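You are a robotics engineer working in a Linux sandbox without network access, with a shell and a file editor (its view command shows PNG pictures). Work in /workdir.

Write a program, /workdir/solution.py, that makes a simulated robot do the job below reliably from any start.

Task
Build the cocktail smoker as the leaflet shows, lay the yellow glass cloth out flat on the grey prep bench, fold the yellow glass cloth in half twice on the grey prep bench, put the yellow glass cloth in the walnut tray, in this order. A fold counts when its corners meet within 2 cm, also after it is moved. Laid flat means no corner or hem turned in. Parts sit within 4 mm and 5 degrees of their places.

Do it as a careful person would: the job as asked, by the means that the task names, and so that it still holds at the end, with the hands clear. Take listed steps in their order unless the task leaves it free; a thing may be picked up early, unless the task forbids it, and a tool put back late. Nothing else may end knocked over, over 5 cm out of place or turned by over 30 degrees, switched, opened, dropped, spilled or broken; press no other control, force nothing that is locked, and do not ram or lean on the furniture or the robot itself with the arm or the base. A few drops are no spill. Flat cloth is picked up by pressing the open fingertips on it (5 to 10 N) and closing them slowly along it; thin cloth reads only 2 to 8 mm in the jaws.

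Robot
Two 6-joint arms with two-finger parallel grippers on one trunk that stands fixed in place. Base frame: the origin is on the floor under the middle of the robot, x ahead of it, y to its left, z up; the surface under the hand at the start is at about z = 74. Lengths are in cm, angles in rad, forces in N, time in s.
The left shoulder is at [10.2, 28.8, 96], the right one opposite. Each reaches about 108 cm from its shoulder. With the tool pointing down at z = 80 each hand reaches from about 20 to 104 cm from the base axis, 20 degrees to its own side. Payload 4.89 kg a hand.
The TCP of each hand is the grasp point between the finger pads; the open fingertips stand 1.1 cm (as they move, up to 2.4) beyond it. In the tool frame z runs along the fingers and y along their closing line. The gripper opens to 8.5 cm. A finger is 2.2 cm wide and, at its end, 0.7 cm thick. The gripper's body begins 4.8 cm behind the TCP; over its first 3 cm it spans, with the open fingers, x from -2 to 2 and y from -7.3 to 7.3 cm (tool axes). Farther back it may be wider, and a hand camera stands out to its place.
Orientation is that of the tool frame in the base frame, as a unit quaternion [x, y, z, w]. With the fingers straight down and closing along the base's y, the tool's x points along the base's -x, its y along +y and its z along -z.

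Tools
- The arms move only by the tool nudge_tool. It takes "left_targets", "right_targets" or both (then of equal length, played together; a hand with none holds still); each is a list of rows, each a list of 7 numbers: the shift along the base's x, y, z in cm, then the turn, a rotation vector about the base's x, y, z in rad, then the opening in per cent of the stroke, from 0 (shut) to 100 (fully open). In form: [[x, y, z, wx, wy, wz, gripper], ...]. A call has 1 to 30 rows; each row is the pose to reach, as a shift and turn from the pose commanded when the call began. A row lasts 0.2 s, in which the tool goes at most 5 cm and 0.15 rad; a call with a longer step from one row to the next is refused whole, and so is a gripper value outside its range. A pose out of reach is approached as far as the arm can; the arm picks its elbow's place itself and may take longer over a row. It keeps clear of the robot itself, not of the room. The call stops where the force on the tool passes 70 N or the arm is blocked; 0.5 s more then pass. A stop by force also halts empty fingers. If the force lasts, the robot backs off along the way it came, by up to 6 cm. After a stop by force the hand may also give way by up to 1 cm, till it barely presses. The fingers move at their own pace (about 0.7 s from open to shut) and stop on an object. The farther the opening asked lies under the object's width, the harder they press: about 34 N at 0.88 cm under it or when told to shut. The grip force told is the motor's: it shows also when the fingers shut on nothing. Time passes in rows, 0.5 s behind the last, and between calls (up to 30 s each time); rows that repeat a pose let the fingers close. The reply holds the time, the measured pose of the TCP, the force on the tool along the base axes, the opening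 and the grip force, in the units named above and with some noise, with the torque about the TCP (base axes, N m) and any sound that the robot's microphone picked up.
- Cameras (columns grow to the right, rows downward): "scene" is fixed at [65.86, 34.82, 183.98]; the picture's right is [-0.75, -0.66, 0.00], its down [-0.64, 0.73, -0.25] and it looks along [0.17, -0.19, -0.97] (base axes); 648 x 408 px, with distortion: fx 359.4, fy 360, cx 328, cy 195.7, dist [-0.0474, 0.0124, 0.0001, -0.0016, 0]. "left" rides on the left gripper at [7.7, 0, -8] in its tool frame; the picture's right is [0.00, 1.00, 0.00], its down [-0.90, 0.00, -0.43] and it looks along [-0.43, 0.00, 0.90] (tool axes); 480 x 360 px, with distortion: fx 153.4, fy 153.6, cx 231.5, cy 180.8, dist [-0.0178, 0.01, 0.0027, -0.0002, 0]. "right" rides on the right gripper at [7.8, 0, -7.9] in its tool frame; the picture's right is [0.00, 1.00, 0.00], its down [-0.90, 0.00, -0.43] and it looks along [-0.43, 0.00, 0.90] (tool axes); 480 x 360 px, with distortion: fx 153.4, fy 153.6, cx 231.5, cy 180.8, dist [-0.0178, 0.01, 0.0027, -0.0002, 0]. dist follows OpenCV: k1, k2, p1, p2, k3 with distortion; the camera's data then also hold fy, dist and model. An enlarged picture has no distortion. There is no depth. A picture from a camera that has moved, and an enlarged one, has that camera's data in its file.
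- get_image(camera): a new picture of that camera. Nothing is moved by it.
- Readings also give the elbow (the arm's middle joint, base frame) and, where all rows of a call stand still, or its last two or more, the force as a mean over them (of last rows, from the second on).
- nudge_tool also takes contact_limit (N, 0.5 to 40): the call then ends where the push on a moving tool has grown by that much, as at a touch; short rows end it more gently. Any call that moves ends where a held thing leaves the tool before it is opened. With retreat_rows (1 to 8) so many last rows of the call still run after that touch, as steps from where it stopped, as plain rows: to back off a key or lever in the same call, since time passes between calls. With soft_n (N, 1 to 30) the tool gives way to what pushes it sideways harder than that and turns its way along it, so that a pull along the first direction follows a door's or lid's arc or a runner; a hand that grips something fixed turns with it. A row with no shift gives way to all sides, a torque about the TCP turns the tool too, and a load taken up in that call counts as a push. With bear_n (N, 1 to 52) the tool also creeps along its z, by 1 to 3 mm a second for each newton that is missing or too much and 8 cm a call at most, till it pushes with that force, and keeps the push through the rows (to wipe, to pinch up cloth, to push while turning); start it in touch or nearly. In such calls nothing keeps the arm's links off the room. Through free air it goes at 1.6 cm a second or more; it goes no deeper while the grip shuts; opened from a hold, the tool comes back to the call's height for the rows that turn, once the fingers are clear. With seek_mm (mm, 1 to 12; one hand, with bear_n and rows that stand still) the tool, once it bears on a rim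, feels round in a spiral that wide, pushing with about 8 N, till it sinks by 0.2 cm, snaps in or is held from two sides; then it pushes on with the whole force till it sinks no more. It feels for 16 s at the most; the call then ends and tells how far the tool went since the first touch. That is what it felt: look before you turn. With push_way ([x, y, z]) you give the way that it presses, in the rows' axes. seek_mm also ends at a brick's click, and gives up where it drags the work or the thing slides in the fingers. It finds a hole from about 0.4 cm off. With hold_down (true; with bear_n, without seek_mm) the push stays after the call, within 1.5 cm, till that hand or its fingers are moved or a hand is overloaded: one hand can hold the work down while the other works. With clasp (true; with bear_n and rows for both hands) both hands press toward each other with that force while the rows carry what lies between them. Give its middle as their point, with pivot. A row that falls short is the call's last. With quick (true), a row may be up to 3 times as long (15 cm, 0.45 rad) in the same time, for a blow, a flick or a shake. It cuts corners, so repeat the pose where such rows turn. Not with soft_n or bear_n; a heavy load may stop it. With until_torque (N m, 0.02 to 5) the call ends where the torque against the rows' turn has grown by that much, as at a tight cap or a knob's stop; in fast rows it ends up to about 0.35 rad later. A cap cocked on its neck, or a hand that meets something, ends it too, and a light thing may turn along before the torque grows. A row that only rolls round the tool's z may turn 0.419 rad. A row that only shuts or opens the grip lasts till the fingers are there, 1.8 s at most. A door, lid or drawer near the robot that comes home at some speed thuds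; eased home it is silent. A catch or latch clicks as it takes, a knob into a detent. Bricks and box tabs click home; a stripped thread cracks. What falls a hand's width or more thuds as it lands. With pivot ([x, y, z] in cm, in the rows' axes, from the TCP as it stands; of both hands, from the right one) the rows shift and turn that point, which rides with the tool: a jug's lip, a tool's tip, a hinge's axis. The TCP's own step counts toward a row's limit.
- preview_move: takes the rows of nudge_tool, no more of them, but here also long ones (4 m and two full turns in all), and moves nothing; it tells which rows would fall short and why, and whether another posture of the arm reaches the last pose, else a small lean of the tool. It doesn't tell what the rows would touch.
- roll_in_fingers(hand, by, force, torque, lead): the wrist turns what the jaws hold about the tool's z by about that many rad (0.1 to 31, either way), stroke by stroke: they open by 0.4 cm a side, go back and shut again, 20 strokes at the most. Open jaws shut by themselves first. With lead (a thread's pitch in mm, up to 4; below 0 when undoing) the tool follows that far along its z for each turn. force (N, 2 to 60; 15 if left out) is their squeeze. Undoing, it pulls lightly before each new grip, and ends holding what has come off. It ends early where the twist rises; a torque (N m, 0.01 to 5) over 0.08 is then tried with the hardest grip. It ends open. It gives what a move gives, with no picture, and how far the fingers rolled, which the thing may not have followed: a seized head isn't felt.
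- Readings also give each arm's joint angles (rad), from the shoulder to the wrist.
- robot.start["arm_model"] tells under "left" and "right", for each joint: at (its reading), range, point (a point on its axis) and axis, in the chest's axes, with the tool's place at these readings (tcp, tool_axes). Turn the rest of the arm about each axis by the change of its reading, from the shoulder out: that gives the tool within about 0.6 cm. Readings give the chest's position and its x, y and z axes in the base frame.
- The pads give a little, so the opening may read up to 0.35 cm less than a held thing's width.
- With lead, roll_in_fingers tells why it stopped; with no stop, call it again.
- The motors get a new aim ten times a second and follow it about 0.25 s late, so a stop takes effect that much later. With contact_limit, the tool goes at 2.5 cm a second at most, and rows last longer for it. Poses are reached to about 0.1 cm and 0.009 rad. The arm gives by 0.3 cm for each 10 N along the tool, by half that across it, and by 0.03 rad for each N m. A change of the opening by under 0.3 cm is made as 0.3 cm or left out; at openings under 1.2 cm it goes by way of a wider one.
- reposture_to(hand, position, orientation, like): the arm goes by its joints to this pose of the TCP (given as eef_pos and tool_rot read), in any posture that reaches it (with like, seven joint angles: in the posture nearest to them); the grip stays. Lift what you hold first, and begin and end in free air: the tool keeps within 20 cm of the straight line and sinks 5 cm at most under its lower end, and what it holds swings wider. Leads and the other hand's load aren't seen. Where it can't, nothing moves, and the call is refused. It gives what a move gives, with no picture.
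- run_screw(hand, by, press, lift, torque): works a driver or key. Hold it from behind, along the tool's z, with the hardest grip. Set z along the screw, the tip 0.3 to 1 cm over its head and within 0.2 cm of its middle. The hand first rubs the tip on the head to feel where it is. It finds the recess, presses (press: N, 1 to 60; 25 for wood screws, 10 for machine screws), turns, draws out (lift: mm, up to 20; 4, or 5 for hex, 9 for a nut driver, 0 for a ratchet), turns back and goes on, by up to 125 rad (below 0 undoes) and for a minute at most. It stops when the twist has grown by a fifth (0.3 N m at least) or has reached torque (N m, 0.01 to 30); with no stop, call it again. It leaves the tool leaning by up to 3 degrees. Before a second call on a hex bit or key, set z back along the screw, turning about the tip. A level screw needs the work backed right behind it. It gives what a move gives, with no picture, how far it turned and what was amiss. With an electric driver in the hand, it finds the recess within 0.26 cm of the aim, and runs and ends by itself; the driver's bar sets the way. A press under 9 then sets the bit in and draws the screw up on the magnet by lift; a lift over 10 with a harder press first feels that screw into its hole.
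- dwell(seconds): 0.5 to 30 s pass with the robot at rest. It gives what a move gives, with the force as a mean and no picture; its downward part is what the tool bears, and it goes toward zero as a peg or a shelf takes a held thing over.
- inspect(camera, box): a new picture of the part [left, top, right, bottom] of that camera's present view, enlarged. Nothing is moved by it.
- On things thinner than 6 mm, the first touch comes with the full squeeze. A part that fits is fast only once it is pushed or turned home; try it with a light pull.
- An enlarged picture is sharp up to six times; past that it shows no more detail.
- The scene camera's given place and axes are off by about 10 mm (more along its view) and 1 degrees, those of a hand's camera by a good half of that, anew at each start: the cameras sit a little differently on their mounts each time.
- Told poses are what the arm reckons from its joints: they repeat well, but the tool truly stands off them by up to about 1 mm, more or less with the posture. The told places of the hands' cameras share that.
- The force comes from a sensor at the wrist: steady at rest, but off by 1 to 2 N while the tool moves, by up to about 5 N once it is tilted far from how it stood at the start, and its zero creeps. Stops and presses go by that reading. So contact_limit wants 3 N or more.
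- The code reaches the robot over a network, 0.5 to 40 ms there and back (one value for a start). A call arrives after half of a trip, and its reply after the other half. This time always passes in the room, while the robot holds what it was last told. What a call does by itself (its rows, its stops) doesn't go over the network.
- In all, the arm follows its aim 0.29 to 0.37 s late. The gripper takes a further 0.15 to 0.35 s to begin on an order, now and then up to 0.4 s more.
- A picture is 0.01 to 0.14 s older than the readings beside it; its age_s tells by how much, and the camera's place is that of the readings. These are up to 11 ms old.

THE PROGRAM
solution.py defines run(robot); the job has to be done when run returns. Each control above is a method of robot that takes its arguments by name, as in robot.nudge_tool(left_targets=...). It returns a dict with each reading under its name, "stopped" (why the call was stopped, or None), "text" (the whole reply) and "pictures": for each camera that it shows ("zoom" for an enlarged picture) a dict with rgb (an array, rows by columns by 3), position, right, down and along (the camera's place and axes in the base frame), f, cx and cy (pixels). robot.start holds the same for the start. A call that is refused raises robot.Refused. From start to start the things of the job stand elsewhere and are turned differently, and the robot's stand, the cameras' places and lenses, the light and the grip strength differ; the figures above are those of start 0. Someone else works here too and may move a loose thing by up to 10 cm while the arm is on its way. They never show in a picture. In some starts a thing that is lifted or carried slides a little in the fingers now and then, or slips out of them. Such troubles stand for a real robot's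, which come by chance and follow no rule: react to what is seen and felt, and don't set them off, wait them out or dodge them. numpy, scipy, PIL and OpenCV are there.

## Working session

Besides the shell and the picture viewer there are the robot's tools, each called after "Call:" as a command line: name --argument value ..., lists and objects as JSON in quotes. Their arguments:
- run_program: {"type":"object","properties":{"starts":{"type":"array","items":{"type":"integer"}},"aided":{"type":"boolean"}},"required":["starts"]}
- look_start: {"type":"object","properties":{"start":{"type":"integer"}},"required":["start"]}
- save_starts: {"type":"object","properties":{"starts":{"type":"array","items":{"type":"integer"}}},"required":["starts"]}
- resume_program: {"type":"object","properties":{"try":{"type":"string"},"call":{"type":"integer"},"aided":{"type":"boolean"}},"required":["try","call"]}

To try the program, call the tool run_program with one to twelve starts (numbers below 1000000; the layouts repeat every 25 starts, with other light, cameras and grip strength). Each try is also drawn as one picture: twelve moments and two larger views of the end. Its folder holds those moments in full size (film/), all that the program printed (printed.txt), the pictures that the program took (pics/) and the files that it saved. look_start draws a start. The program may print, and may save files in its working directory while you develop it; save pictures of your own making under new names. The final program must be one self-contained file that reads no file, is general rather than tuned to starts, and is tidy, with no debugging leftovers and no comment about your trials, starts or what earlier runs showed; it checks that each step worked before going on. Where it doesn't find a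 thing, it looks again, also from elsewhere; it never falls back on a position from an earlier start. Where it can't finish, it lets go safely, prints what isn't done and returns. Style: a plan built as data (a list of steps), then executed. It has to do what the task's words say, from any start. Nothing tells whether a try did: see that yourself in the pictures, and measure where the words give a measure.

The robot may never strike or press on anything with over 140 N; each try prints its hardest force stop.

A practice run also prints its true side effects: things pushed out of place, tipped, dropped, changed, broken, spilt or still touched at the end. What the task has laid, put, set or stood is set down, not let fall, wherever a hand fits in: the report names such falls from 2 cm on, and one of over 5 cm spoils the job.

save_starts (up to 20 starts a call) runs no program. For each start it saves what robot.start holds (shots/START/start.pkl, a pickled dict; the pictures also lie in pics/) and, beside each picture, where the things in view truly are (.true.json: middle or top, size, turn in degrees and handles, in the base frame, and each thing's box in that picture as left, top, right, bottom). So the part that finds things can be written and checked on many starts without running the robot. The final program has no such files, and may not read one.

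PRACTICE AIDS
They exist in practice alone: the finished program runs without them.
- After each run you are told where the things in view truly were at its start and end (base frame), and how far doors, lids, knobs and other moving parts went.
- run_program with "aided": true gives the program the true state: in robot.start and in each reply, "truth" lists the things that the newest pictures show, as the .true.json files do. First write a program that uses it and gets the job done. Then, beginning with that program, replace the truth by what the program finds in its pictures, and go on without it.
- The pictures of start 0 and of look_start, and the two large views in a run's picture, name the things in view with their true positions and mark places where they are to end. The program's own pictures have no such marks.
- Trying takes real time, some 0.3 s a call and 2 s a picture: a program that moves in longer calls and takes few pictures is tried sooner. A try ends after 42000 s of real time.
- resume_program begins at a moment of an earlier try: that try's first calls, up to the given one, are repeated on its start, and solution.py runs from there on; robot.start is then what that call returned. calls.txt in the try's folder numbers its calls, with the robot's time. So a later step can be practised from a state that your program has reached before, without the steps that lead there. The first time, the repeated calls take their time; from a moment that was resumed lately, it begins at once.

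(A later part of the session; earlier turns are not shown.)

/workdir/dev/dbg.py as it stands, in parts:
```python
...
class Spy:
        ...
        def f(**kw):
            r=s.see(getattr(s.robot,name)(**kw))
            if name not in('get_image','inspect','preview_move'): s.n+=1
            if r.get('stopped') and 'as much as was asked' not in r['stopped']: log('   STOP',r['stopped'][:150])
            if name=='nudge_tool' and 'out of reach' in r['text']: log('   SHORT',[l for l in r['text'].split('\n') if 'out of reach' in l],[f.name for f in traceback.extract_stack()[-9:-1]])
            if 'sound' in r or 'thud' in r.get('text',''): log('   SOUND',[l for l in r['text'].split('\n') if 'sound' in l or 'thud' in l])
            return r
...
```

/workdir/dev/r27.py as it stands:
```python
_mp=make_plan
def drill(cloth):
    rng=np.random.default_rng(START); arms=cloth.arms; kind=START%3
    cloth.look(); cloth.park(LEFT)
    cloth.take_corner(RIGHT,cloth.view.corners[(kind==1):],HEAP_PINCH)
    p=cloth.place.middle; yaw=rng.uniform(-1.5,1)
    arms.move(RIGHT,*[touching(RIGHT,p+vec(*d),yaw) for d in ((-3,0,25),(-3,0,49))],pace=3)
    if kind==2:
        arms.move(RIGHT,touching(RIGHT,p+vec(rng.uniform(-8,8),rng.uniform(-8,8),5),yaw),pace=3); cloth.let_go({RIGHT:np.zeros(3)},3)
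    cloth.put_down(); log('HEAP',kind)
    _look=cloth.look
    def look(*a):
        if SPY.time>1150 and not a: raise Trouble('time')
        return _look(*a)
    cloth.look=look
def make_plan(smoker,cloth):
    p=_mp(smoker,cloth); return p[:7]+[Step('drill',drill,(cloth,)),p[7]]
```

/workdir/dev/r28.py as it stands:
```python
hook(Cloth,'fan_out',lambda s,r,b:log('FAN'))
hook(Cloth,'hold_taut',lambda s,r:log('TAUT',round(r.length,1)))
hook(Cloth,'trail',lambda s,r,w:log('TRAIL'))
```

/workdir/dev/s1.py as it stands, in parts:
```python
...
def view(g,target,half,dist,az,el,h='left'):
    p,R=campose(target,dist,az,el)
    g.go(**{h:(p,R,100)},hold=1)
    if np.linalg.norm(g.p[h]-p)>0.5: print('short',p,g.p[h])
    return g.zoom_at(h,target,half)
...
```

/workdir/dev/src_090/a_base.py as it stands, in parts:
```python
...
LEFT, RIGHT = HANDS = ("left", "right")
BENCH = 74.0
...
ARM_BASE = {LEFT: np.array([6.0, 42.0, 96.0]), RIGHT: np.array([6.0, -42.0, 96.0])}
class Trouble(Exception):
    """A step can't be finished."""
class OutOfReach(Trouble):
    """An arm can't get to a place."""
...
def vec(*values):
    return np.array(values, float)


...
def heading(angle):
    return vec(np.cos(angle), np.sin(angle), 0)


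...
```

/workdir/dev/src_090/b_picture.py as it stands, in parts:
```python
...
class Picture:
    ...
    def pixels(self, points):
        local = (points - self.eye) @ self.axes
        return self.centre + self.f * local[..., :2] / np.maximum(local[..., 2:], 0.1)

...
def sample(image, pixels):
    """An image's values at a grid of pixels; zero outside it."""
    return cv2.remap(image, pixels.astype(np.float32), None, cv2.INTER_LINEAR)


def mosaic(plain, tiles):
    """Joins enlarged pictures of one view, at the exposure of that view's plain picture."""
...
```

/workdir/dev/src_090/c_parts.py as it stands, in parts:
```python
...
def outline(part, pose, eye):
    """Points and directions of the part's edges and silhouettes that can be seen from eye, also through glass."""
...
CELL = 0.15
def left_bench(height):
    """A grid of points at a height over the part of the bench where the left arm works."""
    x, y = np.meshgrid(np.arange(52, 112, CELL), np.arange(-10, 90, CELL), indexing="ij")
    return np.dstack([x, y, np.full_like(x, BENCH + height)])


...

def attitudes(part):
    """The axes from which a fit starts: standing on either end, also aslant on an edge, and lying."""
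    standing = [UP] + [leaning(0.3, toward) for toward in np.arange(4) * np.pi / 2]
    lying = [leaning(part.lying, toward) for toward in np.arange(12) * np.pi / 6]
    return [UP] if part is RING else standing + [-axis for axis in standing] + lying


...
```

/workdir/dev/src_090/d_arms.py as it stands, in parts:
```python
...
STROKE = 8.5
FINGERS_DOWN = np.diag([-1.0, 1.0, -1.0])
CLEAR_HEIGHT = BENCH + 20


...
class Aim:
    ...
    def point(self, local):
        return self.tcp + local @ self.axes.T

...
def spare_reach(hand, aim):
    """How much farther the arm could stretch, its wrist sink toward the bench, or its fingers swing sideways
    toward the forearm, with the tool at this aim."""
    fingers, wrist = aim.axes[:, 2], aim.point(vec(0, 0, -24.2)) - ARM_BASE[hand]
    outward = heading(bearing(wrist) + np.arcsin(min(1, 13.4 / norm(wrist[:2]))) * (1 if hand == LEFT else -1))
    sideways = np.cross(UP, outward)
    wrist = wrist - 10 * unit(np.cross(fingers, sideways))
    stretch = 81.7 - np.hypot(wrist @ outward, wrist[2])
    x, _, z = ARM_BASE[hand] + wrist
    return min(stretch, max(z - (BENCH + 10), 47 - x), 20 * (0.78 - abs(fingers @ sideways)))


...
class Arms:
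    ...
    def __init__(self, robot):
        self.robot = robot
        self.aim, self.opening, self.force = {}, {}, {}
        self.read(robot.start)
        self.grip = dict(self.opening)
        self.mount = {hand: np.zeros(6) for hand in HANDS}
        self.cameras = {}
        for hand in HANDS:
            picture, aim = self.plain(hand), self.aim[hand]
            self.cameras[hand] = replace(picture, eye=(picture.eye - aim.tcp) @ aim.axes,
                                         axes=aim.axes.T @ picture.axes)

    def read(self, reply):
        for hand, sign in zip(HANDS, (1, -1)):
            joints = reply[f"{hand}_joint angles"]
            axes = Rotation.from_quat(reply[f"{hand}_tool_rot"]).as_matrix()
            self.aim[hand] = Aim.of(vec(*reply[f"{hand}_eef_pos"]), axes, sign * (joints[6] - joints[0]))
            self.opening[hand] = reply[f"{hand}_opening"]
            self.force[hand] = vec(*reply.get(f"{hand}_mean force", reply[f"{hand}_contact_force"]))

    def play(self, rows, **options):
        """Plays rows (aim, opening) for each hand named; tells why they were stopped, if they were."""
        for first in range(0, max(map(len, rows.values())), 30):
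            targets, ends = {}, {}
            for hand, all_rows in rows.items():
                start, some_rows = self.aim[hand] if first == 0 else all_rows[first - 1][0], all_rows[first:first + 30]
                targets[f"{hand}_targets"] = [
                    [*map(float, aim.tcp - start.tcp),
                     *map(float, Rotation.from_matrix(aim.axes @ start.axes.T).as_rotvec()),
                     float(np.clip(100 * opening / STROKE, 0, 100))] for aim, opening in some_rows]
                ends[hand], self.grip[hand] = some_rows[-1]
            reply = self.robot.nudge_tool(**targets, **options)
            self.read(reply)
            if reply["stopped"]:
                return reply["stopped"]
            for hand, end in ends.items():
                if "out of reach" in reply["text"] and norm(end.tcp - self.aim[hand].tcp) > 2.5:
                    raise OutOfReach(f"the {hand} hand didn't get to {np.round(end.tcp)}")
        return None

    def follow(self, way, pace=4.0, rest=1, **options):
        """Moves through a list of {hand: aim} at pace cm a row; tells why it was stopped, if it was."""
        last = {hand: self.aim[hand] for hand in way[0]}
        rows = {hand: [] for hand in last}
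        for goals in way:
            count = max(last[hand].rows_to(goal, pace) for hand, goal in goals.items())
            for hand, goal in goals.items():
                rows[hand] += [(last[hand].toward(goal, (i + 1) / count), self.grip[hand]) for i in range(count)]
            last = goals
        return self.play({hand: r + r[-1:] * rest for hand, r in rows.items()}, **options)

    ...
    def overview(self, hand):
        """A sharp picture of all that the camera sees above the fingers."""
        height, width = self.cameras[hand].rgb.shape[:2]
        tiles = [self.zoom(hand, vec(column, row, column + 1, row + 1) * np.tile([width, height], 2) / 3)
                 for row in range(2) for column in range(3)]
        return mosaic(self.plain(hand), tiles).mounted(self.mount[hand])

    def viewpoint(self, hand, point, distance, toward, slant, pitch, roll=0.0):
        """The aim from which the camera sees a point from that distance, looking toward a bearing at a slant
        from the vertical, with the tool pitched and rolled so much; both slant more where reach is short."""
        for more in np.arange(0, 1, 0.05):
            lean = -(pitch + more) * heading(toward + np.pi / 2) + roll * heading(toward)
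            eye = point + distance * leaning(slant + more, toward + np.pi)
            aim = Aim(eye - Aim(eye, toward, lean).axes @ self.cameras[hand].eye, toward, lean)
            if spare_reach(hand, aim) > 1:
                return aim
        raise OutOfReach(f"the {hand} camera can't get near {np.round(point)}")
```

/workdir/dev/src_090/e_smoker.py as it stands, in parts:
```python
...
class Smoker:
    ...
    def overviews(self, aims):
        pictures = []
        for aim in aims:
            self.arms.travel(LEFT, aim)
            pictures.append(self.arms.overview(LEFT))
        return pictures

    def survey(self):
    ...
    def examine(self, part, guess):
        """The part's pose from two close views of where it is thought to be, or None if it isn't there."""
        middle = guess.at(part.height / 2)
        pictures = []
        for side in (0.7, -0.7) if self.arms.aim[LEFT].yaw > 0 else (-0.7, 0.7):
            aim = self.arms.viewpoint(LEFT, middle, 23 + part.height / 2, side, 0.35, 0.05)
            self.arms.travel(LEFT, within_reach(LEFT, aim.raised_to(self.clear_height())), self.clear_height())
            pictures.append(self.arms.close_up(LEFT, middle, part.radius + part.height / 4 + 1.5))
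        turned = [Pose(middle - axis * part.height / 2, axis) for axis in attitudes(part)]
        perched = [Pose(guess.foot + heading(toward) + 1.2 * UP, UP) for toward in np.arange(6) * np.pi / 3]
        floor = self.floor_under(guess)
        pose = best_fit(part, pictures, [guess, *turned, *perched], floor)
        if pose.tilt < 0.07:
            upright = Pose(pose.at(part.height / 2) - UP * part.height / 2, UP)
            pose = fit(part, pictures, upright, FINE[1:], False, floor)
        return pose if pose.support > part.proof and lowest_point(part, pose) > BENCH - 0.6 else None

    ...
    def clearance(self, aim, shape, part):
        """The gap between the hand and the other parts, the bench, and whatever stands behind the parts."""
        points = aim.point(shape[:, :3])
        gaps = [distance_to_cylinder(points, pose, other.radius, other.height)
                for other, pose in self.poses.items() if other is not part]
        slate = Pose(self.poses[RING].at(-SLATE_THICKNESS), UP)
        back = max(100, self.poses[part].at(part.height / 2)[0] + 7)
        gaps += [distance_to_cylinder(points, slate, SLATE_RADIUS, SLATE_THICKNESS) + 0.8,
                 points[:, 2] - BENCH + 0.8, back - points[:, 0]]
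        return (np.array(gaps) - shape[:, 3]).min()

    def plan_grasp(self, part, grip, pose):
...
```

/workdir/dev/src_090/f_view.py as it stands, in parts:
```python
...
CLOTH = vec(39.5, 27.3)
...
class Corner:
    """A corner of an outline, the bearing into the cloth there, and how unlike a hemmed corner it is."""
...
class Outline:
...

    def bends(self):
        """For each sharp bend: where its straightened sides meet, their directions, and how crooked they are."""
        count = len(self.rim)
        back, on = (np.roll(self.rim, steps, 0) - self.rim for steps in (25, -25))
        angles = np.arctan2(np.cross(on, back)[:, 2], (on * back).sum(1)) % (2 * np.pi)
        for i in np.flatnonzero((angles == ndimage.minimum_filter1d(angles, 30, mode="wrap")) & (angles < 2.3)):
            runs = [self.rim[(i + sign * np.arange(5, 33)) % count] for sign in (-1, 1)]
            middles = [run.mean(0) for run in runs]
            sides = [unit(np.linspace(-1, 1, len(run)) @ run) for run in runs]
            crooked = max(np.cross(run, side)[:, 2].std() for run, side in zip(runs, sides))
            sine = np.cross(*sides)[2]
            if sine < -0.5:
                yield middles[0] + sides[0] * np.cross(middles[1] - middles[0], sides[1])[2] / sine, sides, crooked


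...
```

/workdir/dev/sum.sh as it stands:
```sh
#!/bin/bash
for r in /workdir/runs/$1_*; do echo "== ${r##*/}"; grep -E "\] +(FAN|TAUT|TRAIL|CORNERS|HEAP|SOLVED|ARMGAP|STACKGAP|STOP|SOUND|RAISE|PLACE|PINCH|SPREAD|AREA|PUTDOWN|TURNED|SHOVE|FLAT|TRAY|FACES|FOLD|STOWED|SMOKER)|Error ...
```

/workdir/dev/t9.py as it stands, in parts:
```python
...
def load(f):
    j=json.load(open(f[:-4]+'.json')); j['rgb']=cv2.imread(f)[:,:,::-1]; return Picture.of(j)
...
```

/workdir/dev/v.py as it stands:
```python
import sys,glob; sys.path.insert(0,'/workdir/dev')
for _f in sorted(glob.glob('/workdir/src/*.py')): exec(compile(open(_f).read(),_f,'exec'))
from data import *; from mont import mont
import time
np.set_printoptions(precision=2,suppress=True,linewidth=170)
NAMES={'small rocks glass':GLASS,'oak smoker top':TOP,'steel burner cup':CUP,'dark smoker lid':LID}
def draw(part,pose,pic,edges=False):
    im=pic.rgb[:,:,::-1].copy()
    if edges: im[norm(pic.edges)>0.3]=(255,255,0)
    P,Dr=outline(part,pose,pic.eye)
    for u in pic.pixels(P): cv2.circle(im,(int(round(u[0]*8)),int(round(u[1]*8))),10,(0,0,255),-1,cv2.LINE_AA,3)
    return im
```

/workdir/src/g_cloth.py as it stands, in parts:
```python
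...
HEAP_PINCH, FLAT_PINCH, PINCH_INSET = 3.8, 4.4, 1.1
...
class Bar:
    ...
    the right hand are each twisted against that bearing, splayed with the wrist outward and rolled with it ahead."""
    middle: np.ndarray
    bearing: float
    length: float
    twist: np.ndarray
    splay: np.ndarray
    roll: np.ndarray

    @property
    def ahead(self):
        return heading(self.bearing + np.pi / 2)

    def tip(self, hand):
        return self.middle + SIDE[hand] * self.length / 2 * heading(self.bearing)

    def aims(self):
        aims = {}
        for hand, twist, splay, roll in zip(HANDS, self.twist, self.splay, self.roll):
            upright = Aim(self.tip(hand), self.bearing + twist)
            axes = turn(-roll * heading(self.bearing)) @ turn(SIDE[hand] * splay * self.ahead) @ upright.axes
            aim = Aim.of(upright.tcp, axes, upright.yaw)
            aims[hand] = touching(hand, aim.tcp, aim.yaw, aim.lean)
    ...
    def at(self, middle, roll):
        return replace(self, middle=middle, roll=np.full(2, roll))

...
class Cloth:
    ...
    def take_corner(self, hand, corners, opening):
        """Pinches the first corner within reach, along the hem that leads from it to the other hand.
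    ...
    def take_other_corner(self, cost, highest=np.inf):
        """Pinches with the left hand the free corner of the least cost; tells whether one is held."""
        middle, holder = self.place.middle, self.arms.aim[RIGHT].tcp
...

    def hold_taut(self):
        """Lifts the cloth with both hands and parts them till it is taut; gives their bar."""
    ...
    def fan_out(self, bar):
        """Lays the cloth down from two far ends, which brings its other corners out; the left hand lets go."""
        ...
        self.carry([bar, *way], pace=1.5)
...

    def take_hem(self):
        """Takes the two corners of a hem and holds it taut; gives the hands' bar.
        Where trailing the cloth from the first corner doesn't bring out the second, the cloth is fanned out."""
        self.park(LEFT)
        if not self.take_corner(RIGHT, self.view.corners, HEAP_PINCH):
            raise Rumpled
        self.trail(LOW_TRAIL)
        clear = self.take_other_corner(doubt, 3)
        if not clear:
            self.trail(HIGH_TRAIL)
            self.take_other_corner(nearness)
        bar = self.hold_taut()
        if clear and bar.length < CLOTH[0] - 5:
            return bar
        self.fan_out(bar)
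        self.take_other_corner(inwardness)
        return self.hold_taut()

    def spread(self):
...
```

```bash
cd /workdir && cat dev/t9.py | head -30; cat runs/092_start3018/pics/020_left.json | head -c 900
```

```text
exec(open('/workdir/dev/v.py').read())
import json
def load(f):
    j=json.load(open(f[:-4]+'.json')); j['rgb']=cv2.imread(f)[:,:,::-1]; return Picture.of(j)
if __name__=='__main__':
  from lay import things
  ims=[]
  for s in range(0,25):
    p=load(f'/workdir/shots/{s}/pics/000_right.png'); T=things(s)
    v=TopView(p); o=v.outline(); t=TopView(p,76).tray(57.3+5*(s==9)); tt=T['cloth tray']
    print(s,p.eye,'tray',(t.middle[:2]-tt['top'][:2],round(np.degrees(t.bearing)-tt['yaw']-90)) if t else None, o and round(o.area), o and [(c.point[:2].round(1).tolist(),round(c.flaw,2)) for c in o.corners][:3], np.round(v.free_strip(T['yellow glass cloth']['centre'][1]),1))
{"position": [76.32, 54.01, 113.03], "right": [-0.0004, 1.0, -0.0003], "down": [0.9027, 0.0004, 0.4301], "along": [0.4301, -0.0, -0.9027], "f": 153.4, "cx": 231.5, "cy": 180.8, "fy": 153.6, "dist": [-0.0178, 0.01, 0.0027, -0.0002, 0], "model": "radial", "age_s": 0.017}
```

```bash
cd /workdir && cp -r src dev/src_094 && cat > dev/x1.py <<'E'
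exec(open('/workdir/dev/t9.py').read().split("if __name__")[0])
import glob
def wall_beside(picture,th):
    grid = left_bench(0) + vec(0, 30, 0)
    blue = sample(picture.tints, picture.pixels(grid))[..., 2] < th
    n=CELL*blue.sum(0)
    y=grid[0, n > 22, 1].min(initial=np.inf)
    return round(y,1), round(n[grid[0,:,1]<85].max(),1), round(n.max(),1)
for d in sorted(glob.glob('/workdir/runs/09[12]_*')):
    s=int(d.split('start')[1])%25
    t={x['name']:x for x in json.load(open(glob.glob(f'/workdir/shots/{s}/pics/*scene*.true.json')[0]))['things']}
    fs=sorted(glob.glob(d+'/pics/*.png')); I=[i for i,f in enumerate(fs) if f.endswith('_left.png')][2:4]
    out=[]
    for i in I:
        p=mosaic(load(fs[i]),[load(f) for f in fs[i-6:i]])
        out+=[wall_beside(p,th) for th in (-0.08,-0.13)]
    print(d[-4:],t['grey prep bench']['top'][1]+92,*[tuple(map(float,o)) for o in out])
E
python3 dev/x1.py
```

```text
3000 94.3 (88.3, 10.8, 37.5) (93.8, 1.0, 31.8) (89.2, 7.4, 53.4) (94.1, 1.0, 53.4)
3001 104.3 (96.2, 1.5, 27.0) (inf, 0.8, 16.3) (96.5, 4.6, 49.2) (104.2, 0.2, 44.2)
3002 104.3 (98.6, 2.2, 23.7) (inf, 1.3, 14.8) (99.4, 5.1, 48.0) (105.2, 0.0, 42.8)
3003 94.3 (88.4, 4.4, 35.7) (92.0, 1.2, 33.9) (90.1, 11.5, 53.4) (92.6, 4.4, 53.4)
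3004 94.3 (87.5, 11.4, 36.6) (93.5, 1.2, 32.4) (89.5, 6.0, 53.4) (93.8, 1.8, 53.4)
3005 104.3 (96.2, 3.3, 26.4) (inf, 0.4, 15.9) (97.4, 1.8, 48.8) (104.3, 0.4, 43.4)
3006 94.3 (86.8, 14.7, 36.9) (95.2, 1.6, 30.3) (87.7, 13.0, 53.6) (94.7, 0.8, 53.4)
3007 109.3 (inf, 3.6, 17.8) (inf, 2.7, 13.8) (103.0, 1.0, 42.2) (107.5, 0.3, 39.3)
3008 99.3 (93.1, 2.4, 30.6) (99.5, 0.9, 24.4) (93.1, 6.0, 52.2) (99.7, 0.3, 50.7)
3009 109.3 (inf, 8.4, 17.7) (inf, 7.4, 13.2) (103.3, 4.6, 43.4) (107.3, 4.4, 39.8)
3010 109.3 (inf, 2.8, 13.4) (inf, 1.2, 9.8) (104.3, 1.2, 38.1) (109.3, 0.2, 36.9)
3011 114.3 (inf, 5.0, 14.1) (inf, 0.9, 5.1) (107.3, 1.5, 34.8) (112.9, 0.6, 31.4)
3012 94.3 (91.6, 1.2, 32.4) (94.1, 0.9, 32.0) (92.6, 4.2, 53.4) (94.4, 0.9, 53.4)
3013 109.3 (inf, 2.7, 15.0) (inf, 1.5, 10.4) (104.2, 1.2, 41.1) (108.7, 0.3, 37.6)
3014 104.3 (98.0, 2.7, 23.6) (inf, 1.0, 18.6) (98.5, 7.0, 46.5) (103.1, 0.3, 45.0)
3015 99.3 (96.2, 2.1, 24.6) (inf, 1.3, 20.4) (95.9, 4.5, 49.5) (100.7, 0.4, 48.4)
3016 114.3 (inf, 4.4, 17.2) (inf, 1.0, 6.3) (106.4, 2.7, 36.0) (114.7, 0.0, 27.8)
3017 94.3 (89.0, 5.2, 36.2) (95.9, 0.0, 29.0) (89.6, 6.4, 53.6) (95.3, 0.8, 53.6)
3018 104.3 (95.2, 3.8, 27.6) (inf, 3.3, 17.8) (96.5, 5.8, 49.2) (103.7, 0.2, 44.7)
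3019 94.3 (89.0, 5.1, 34.4) (97.0, 0.6, 27.3) (90.7, 2.1, 53.6) (96.4, 0.3, 53.6)
3020 94.3 (91.9, 2.6, 30.6) (94.9, 0.8, 30.2) (92.3, 9.3, 53.6) (94.9, 2.4, 53.6)
3021 94.3 (86.5, 16.5, 37.5) (93.5, 0.3, 32.4) (87.7, 10.5, 53.4) (93.7, 4.2, 53.4)
3022 94.3 (88.0, 8.2, 36.0) (95.5, 1.2, 29.6) (88.3, 5.7, 53.6) (95.3, 1.0, 53.6)
3023 99.3 (93.1, 1.5, 31.0) (98.6, 1.3, 25.5) (94.1, 7.2, 53.1) (98.5, 0.6, 52.5)
```

```bash
cd /workdir && python3 - <<'E'
import re
def sub(f,a,b):
    s=open(f).read(); assert s.count(a)==1,(f,a,s.count(a)); open(f,'w').write(s.replace(a,b))
f='src/c_parts.py'
sub(f,'''def attitudes(part):''','''def wall_beside(picture):
    """The y at which the blue wall stands on the left of the bench; endless if the picture doesn't show it."""
    grid = left_bench(0) + vec(0, 30, 0)
    blue = sample(picture.tints, picture.pixels(grid))[..., 2] < -0.115
    return grid[0, CELL * blue.sum(0) > 22, 1].min(initial=np.inf)


def attitudes(part):''')
f='src/d_arms.py'
sub(f,'''FINGERS_DOWN = np.diag([-1.0, 1.0, -1.0])
''','''FINGERS_DOWN = np.diag([-1.0, 1.0, -1.0])
WRIST = vec(0, 0, -24.2)
''')
sub(f,"aim.point(vec(0, 0, -24.2)) - ARM_BASE[hand]","aim.point(WRIST) - ARM_BASE[hand]")
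sub(f,'''        self.cameras = {}
''','''        self.wall = np.inf
        self.cameras = {}
''')
sub(f,'''    def play(self, rows, **options):
        """Plays rows (aim, opening) for each hand named; tells why they were stopped, if they were."""
''','''    def wall_gap(self, aim):
        """How far the left forearm, which stands out to the left of its wrist, stays from the wall."""
        return self.wall - aim.point(WRIST)[1] - 17

    def play(self, rows, **options):
        """Plays rows (aim, opening) for each hand named; tells whether a touch or a slip stopped them."""
''')
sub(f,'''            if reply["stopped"]:
                return reply["stopped"]
''','''            if reply["stopped"]:
                if "blocked" in reply["stopped"] or "passed its limit" in reply["stopped"]:
                    raise Trouble("an arm met something in its way")
                return True
''')
sub(f,'''                    raise OutOfReach(f"the {hand} hand didn't get to {np.round(end.tcp)}")
        return None
''','''                    raise OutOfReach(f"the {hand} hand didn't get to {np.round(end.tcp)}")
        return False
''')
sub(f,"at pace cm a row; tells why it was stopped, if it was.","at pace cm a row; tells whether it was stopped.")
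sub(f,"            if spare_reach(hand, aim) > 1:\n","            if min(spare_reach(hand, aim), self.wall_gap(aim)) > 1:\n")
f='src/e_smoker.py'
sub(f,'''            pictures.append(self.arms.overview(LEFT))
''','''            pictures.append(self.arms.overview(LEFT))
            self.arms.wall = min(self.arms.wall, wall_beside(pictures[-1]))
''')
sub(f,'''        middle = guess.at(part.height / 2)
        pictures = []
        for side in (0.7, -0.7) if self.arms.aim[LEFT].yaw > 0 else (-0.7, 0.7):
            aim = self.arms.viewpoint(LEFT, middle, 23 + part.height / 2, side, 0.35, 0.05)
''','''        middle = guess.at(part.height / 2)
        toward, pictures = 1.2 * (self.arms.wall - middle[1] < 24), []
        for side in (0.7, -0.7) if self.arms.aim[LEFT].yaw > toward else (-0.7, 0.7):
            aim = self.arms.viewpoint(LEFT, middle, 23 + part.height / 2, toward + side, 0.35, 0.05)
''')
sub(f,'''"""The gap between the hand and the other parts, the bench, and whatever stands behind the parts."""''','''"""The gap between the arm and the other parts, the bench, the wall and whatever stands behind the parts."""''')
sub(f,'''                 points[:, 2] - BENCH + 0.8, back - points[:, 0]]
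        return (np.array(gaps) - shape[:, 3]).min()
''','''                 points[:, 2] - BENCH + 0.8, back - points[:, 0], self.arms.wall - 2 - points[:, 1]]
        return min((np.array(gaps) - shape[:, 3]).min(), self.arms.wall_gap(aim))
''')
f='src/f_view.py'
sub(f,'''    def bends(self):''','''    @property
    def bulges(self):
        """Stand-ins for corners: the places where the outline reaches farthest toward the robot and to the right."""
        return [Corner(self.rim[np.argmin(self.rim @ heading(inward))], inward, np.inf) for inward in (0.8, 0, 1.6)]

    def bends(self):''')
f='src/g_cloth.py'
sub(f,"self.take_corner(RIGHT, self.view.corners, HEAP_PINCH)","self.take_corner(RIGHT, self.view.corners + self.view.outline.bulges, HEAP_PINCH)")
E
grep -n "self.force\|\.force\[" src/*.py; dev/sum.sh 094 40 | sed -E 's/SMOKER[^;]*;PLACE[^;]*;//; s/SHOVE[^;]*;//g; s/FACES[^;]*;//g' | cut -c1-1100
```

```text
src/d_arms.py:84:        self.aim, self.opening, self.force = {}, {}, {}
src/d_arms.py:101:            self.force[hand] = vec(*reply.get(f"{hand}_mean force", reply[f"{hand}_contact_force"]))
== 094_start2401
pr0.31c1@6.6;PD;HEAP 1;AREA 287;pr9.9;RAISE spread ;PD;AREA 287;pr9.9;RAISE spread ;PD;AREA 288;pr9.9;RAISE spread ;PD;AREA 287;pr9.9;RAISE spread ;PD;AREA 287;pr9.9;RAISE spread ;PD;AREA 288;pr9.9;RAISE spread ;PD;AREA 288;pr9.9;RAISE spread ;PD;AREA 288;pr9.9;RAISE spread ;PD;AREA 287;pr9.9;RAISE spread ;PD;AREA 287;pr9.9;RAISE spread ;PD;AREA 287;pr9.9;RAISE spread ;PD;AREA 287;pr9.9;RAISE spread ;PD;AREA 287;pr9.9;RAISE spread ;PD;AREA 288;pr9.9;RAISE spread ;PD;RAISE lay_flat Trouble("the cloth doesn';PD;
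== 094_start2402
pr0.27c2@0.8;PD;HEAP 2;AREA 258;pr1.05c2@8.7;TRAIL;pl9.9;TRAIL;pl0.36c2@2.4;TAUT 19.6;FAN;pl0.45c2@2.9;TAUT 19.6;SPREAD;AREA 717;pr0.27c0@1.1;TRAIL;pl9.9;TRAIL;pl0.36c1@1.6;TAUT 29.2;FAN;pl0.33c2@1.0;TAUT 40.9;ARMGAP (1.4, 'elbow', 'cam');ARMGAP (2.4, 'elbow', 'cam');SPREAD;AREA 529;pr0.27c3@1.0;TRAIL;pl9.9;TRAIL;pl0.21c1@1.4;TAUT 41.0;FAN;pl0.24c0@2.0;TAUT 18.4;SPREAD;AREA 939;AREA 939;AREA 1078;TURNED 1078 m0.66 [0.1 -0.1 -0.7 0.4 -0.;AREA 1078;AREA 1084;TURNED 1084 m0.48 [0.1 -0.3 -0.3 0.1 0.2;FLAT 1084 m0.48 [0.1 -0.3 -0.3 0.1 0.2 -;PD;
== 094_start2403
pr0.24c2@1.0;PD;HEAP 0;AREA 309;pr0.24c2@1.3;TRAIL;pl0.2c3@5.5;TAUT 37.1;FAN;pl0.24c1@1.9;TAUT 21.2;SPREAD;AREA 954;AREA 954;AREA 1085;TURNED 1085 m0.50 [0.3 -0.7 0.5 -0.8 -0.;AREA 1085;AREA 1086;TURNED 1086 m0.70 [0.3 -0.2 0.1 0.2 -0. ;FLAT 1086 m0.70 [0.3 -0.2 0.1 0.2 -0. 0.;PD;
== 094_start2404
pr0.23c1@6.5;PD;HEAP 1;AREA 313;pr0.4c2@6.4;TRAIL;pl0.23c1@0.7;TAUT 32.7;SPREAD;AREA 577;pr0.29c0@0.9;TRAIL;pl0.23c2@1.9;TAUT 40.9;FAN;pl0.23c3@0.8;TAUT 18.7;SPREAD;AREA 945;AREA 945;AREA 1070;TURNED 1070 m0.70 [-1. -0.9 -0.7 0.2 -0.;AREA 1070;AREA 1082;TURNED 1082 m0.60 [-0.2 -0.4 0.1 0.3 0.2;FLAT 1082 m0.60 [-0.2 -0.4 0.1 0.3 0.2 -;PD;
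== 094_start2406
pr0.27c2@0.9;PD;HEAP 0;AREA 276;pr0.0c3@4.5;RAISE spread ;PD;AREA 285;pr0.35c0@2.8;TRAIL;pl9.9;TRAIL;pl0.27c3@1.1;TAUT 25.7;FAN;ARMGAP (1.8, 'grip', 'w2');pl0.2c2@2.1;ARMGAP (2.6, 'grip', 'cam');TAUT 22.9;SPREAD;AREA 536;pr0.2c3@2.3;TRAIL;pl0.27c1@4.9;TAUT 38.9;FAN;pl0.16c0@1.9;TAUT 20.7;SPREAD;AREA 847;STOP stopped in row 4 (right hand): the ;pr0.0c1@3.8;RAISE spread ;PD;AREA 862;pr0.27c2@0.7;TRAIL;pl9.9;TRAIL;pl0.2c0@3.0;TAUT 41.0;FAN;pl0.27c3@2.5;TAUT 28.7;SPREAD;AREA 457;pr0.23c2@1.6;TRAIL;pl9.9;TRAIL;pl0.31c0@1.1;TAUT 40.7;FAN;pl0.27c0@0.9;TAUT 40.3;SPREAD;AREA 564;pr0.2c2@3.3;TRAIL;pl9.9;TRAIL;pl0.31c0@0.8;TAUT 40.4;FAN;pl0.23c3@2.3;TAUT 29.4;SPREAD;AREA 416;pr0.23c2@2.0;TRAIL;pl9.9;TRAIL;pl0.23c0@2.5;TAUT 40.9;FAN;pl0.2c3@2.4;TAUT 31.1;SPREAD;RAISE lay_flat Trouble('time');PD;
== 094_start2410
pr0.31c1@6.6;PD;HEAP 1;AREA 288;pr1.15c2@4.7;TRAIL;pl9.9;TRAIL;pl0.28c1@1.9;TAUT 26.5;FAN;pl0.28c3@4.6;RAISE hold_taut ;RAISE spread ;PD;AREA 263;pr0.36c1@5.8;TRAIL;pl9.9;TRAIL;pl0.2c3@3.6;TAUT 33.6;FAN;pl0.28c2@0.7;TAUT 21.7;SPREAD;AREA 822;pr0.25c3@1.8;TRAIL;RAISE take_corner ;RAISE spread ;PD;AREA 349;pr0.25c3@1.9;TRAIL;pl0.31c1@6.0;TAUT 32.0;SPREAD;AREA 625;pr0.2c0@1.9;TRAIL;pl9.9;TRAIL;pl0.31c2@5.4;TAUT 34.5;FAN;pl0.28c3@1.8;TAUT 18.5;SPREAD;AREA 968;AREA 968;AREA 1049;TURNED 1049 m3.77 [-0.1 -3.1 -2.4 0.3 -0;AREA 1049;STOP stopped in row 20 (left hand): the ;RAISE turn_over ;PD;AREA 267;pr0.17c2@4.5;TRAIL;pl9.9;TRAIL;pl0.28c0@1.0;TAUT 37.1;FAN;pl0.28c0@1.9;TAUT 35.7;SPREAD;RAISE lay_flat Trouble('time');PD;
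== 094_start2411
pr0.26c2@0.8;PD;HEAP 2;AREA 222;pr0.29c1@5.4;TRAIL;pl9.9;TRAIL;pl0.29c3@5.5;TAUT 26.3;FAN;pl0.29c3@2.8;TAUT 26.4;SPREAD;AREA 484;pr0.0c2@3.5;RAISE spread ;PD;AREA 488;pr0.29c1@1.1;TRAIL;pl9.9;TRAIL;pl0.26c0@2.9;TAUT 32.0;FAN;pl0.26c3@1.2;TAUT 41.0;ARMGAP (0.3, 'elbow', 'cam');ARMGAP (1.5, 'elbow', 'cam');SPREAD;ARMGAP (2.4, 'elbow', 'cam');AREA 572;pr0.29c0@1.0;TRAIL;pl9.9;TRAIL;pl0.67c2@3.6;TAUT 36.2;FAN;pl0.29c1@1.8;TAUT 31.0;SPREAD;AREA 1037;AREA 1037;AREA 1082;TURNED 1082 m0.75 [-0.2 -0.3 0. -0.6 0.1;AREA 1082;AREA 1083;TURNED 1083 m0.44 [-0.8 -0.1 -0.2 -0.2 -;FLAT 1083 m0.44 [-0.8 -0.1 -0.2 -0.2 -0.;PD;
== 094_start2412
pr0.31c2@0.9;PD;HEAP 0;AREA 287;pr0.19c0@5.3;TRAIL;pl9.9;TRAIL;pl0.24c3@3.2;TAUT 22.4;FAN;pl1.25c2@0.5;TAUT 25.5;SPREAD;AREA 735;pr0.77c0@2.4;TRAIL;pl9.9;TRAIL;pl0.29c2@1.7;TAUT 41.0;FAN;pl0.29c2@1.9;TAUT 40.8;SPREAD;AREA 587;pr0.17c1@2.1;TRAIL;pl9.9;TRAIL;pl0.24c0@2.1;TAUT 32.1;FAN;STACKGAP (2.6, 'left', 'grip');STACKGAP (2.6, 'left', 'grip');STACKGAP (2.7, 'left', 'grip');STACKGAP (2.6, 'left', 'grip');pl0.29c3@2.2;STACKGAP (2.9, 'left', 'grip');TAUT 41.0;SPREAD;AREA 636;pr0.24c2@1.8;TRAIL;pl9.9;TRAIL;pl0.36c0@8.1;TAUT 37.9;FAN;ARMGAP (2.2, 'cam', 'w2');ARMGAP (3.0, 'grip', 'cam');pl0.29c1@1.0;TAUT 20.4;SPREAD;AREA 973;AREA 973;AREA 1079;TURNED 1079 m1.21 [-0.3 -2. -1.3 -0.6 -0;AREA 1079;AREA 1083;TURNED 1083 m0.55 [-0.2 0. -0.6 0.2 -0.1;FLAT 1083 m0.55 [-0.2 0. -0.6 0.2 -0.1 -;PD;
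== 094_start2416
pr0.33c1@7.0;PD;HEAP 1;AREA 331;pr0.26c3@4.1;TRAIL;pl9.9;TRAIL;pl0.33c1@1.8;TAUT 30.9;FAN;pl0.23c0@1.3;TAUT 23.8;SPREAD;AREA 635;RAISE take_corner ;RAISE spread ;PD;AREA 633;RAISE take_corner ;RAISE spread ;PD;AREA 634;pr0.26c1@1.6;TRAIL;pl9.9;TRAIL;pl0.23c3@4.1;TAUT 40.6;FAN;pl0.2c0@1.7;TAUT 32.4;SPREAD;AREA 1029;AREA 1029;AREA 1074;TURNED 1074 m0.70 [-0.6 -0.6 -0.5 0.3 -0;AREA 1074;AREA 1089;TURNED 1089 m0.40 [-0.1 -0.3 -0.1 0.4 0.;FLAT 1089 m0.40 [-0.1 -0.3 -0.1 0.4 0.3 ;PD;
== 094_start2417
STOP stopped in row 6 (left hand): the h;STOP stopped in row 11 (left hand): the ;STOP stopped in row 6 (left hand): the a;STOP stopped in row 4 (left hand): the a;STOP stopped in row 25 (left hand): the ;STOP stopped in row 5 (left hand): the a;STOP stopped in row 4 (left hand): the a;STOP stopped in row 5 (left hand): the f;STOP stopped in row 5 (left hand): the a;STOP stopped in row 5 (left hand): the a;STOP stopped in row 6 (left hand): the f;STOP stopped in row 6 (left hand): the a;STOP stopped in row 5 (left hand): the a;STOP stopped in row 5 (left hand): the f;STOP stopped in row 5 (left hand): the a;STOP stopped in row 5 (left hand): the a;STOP stopped in row 4 (left hand): the f;STOP stopped in row 5 (left hand): the a;STOP stopped in row 6 (left hand): the a;STOP stopped in row 5 (left hand): the f;STOP stopped in row 5 (left hand): the a;STOP stopped in row 5 (left hand): the a;STOP stopped in row 5 (left hand): the f;STOP stopped in row 6 (left hand): the a;STOP stopped in row 6 (left hand): the a;STOP stopped in row 7 (left hand): the f;RAISE add Trouble("the glass doesn
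== 094_start2419
pr0.35c1@6.7;PD;HEAP 1;AREA 315;pr0.17c2@3.4;TRAIL;pl9.9;TRAIL;pl0.29c0@0.9;TAUT 25.8;FAN;pl0.29c1@1.7;TAUT 31.6;SPREAD;AREA 705;pr0.23c0@1.3;TRAIL;pl9.9;TRAIL;pl0.35c2@1.8;TAUT 40.6;FAN;pl0.0c3@2.1;RAISE hold_taut ;RAISE spread ;PD;AREA 238;pr0.41c2@4.8;TRAIL;pl9.9;TRAIL;pl0.32c0@1.8;TAUT 22.4;FAN;pl0.23c0@2.8;TAUT 20.3;SPREAD;AREA 413;pr0.43c3@1.6;TRAIL;pl9.9;TRAIL;pl0.2c2@1.6;TAUT 26.0;FAN;pl0.41c2@2.1;TAUT 25.5;SPREAD;AREA 254;pr0.61c3@1.8;TRAIL;pl9.9;TRAIL;pl0.17c2@1.3;TAUT 29.6;FAN;pl0.2c2@1.6;TAUT 26.9;SPREAD;AREA 318;pr0.2c1@1.2;TRAIL;pl9.9;TRAIL;pl0.29c3@1.3;TAUT 40.9;FAN;STOP stopped in row 5 (right hand): the ;pl0.29c2@2.3;RAISE hold_taut ;RAISE spread ;PD;RAISE lay_flat Trouble('time');PD;
== 094_start2424
pr0.24c2@1.0;PD;HEAP 0;AREA 294;pr0.29c2@2.6;TRAIL;pl0.2c3@0.6;TAUT 32.9;SPREAD;AREA 1043;AREA 1043;AREA 1048;AREA 1083;TURNED 1083 m0.47 [0.1 -0.7 -0.1 0.1 0.2;AREA 1083;AREA 1088;TURNED 1088 m0.65 [0.1 -0.2 0.2 -0.1 0.4;FLAT 1088 m0.65 [0.1 -0.2 0.2 -0.1 0.4 -;PD;
```

```bash
cd /workdir && python3 - <<'E'
def sub(f,a,b):
    s=open(f).read(); assert s.count(a)==1,(f,a,s.count(a)); open(f,'w').write(s.replace(a,b))
f='src/d_arms.py'
sub(f,"self.aim, self.opening, self.force = {}, {}, {}","self.aim, self.opening = {}, {}")
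sub(f,'''            self.force[hand] = vec(*reply.get(f"{hand}_mean force", reply[f"{hand}_contact_force"]))\n''','')
sub(f,"        self.wall = np.inf\n","        self.wall, self.knocks = np.inf, 0\n")
sub(f,'''                    raise Trouble("an arm met something in its way")
''','''                    self.knocks += 1
                    raise (OutOfReach if self.knocks == 1 else Trouble)("an arm met something in its way")
''')
sub(f,'''"""Plays rows (aim, opening) for each hand named; tells whether a touch or a slip stopped them."""''',
'''"""Plays rows (aim, opening) for each hand named; tells whether a touch or a slip stopped them.
        After a first knock against something, another way may be tried; a second one ends the job."""''')
f='src/g_cloth.py'
sub(f,'''        bar = self.hold_taut()
        if clear and bar.length < CLOTH[0] - 5:
            return bar
        self.fan_out(bar)
        self.take_other_corner(inwardness)
        return self.hold_taut()
''','''        bar, longest = self.hold_taut(), CLOTH[0] - 5
        for _ in range(2):
            if clear and bar.length < longest:
                break
            self.fan_out(bar)
            clear = self.take_other_corner(inwardness)
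            bar = self.hold_taut()
        return replace(bar, length=min(bar.length, longest))
''')
E
awk 'length>120{print FILENAME": "FNR}' src/*.py; sed -i 's/SPY.time>1150/SPY.time>1700/' dev/r27.py; dev/b.sh dev/r4.py dev/dbg2.py dev/r17.py dev/r28.py dev/r27.py; cat dev/par.json
```

```text
{}
```

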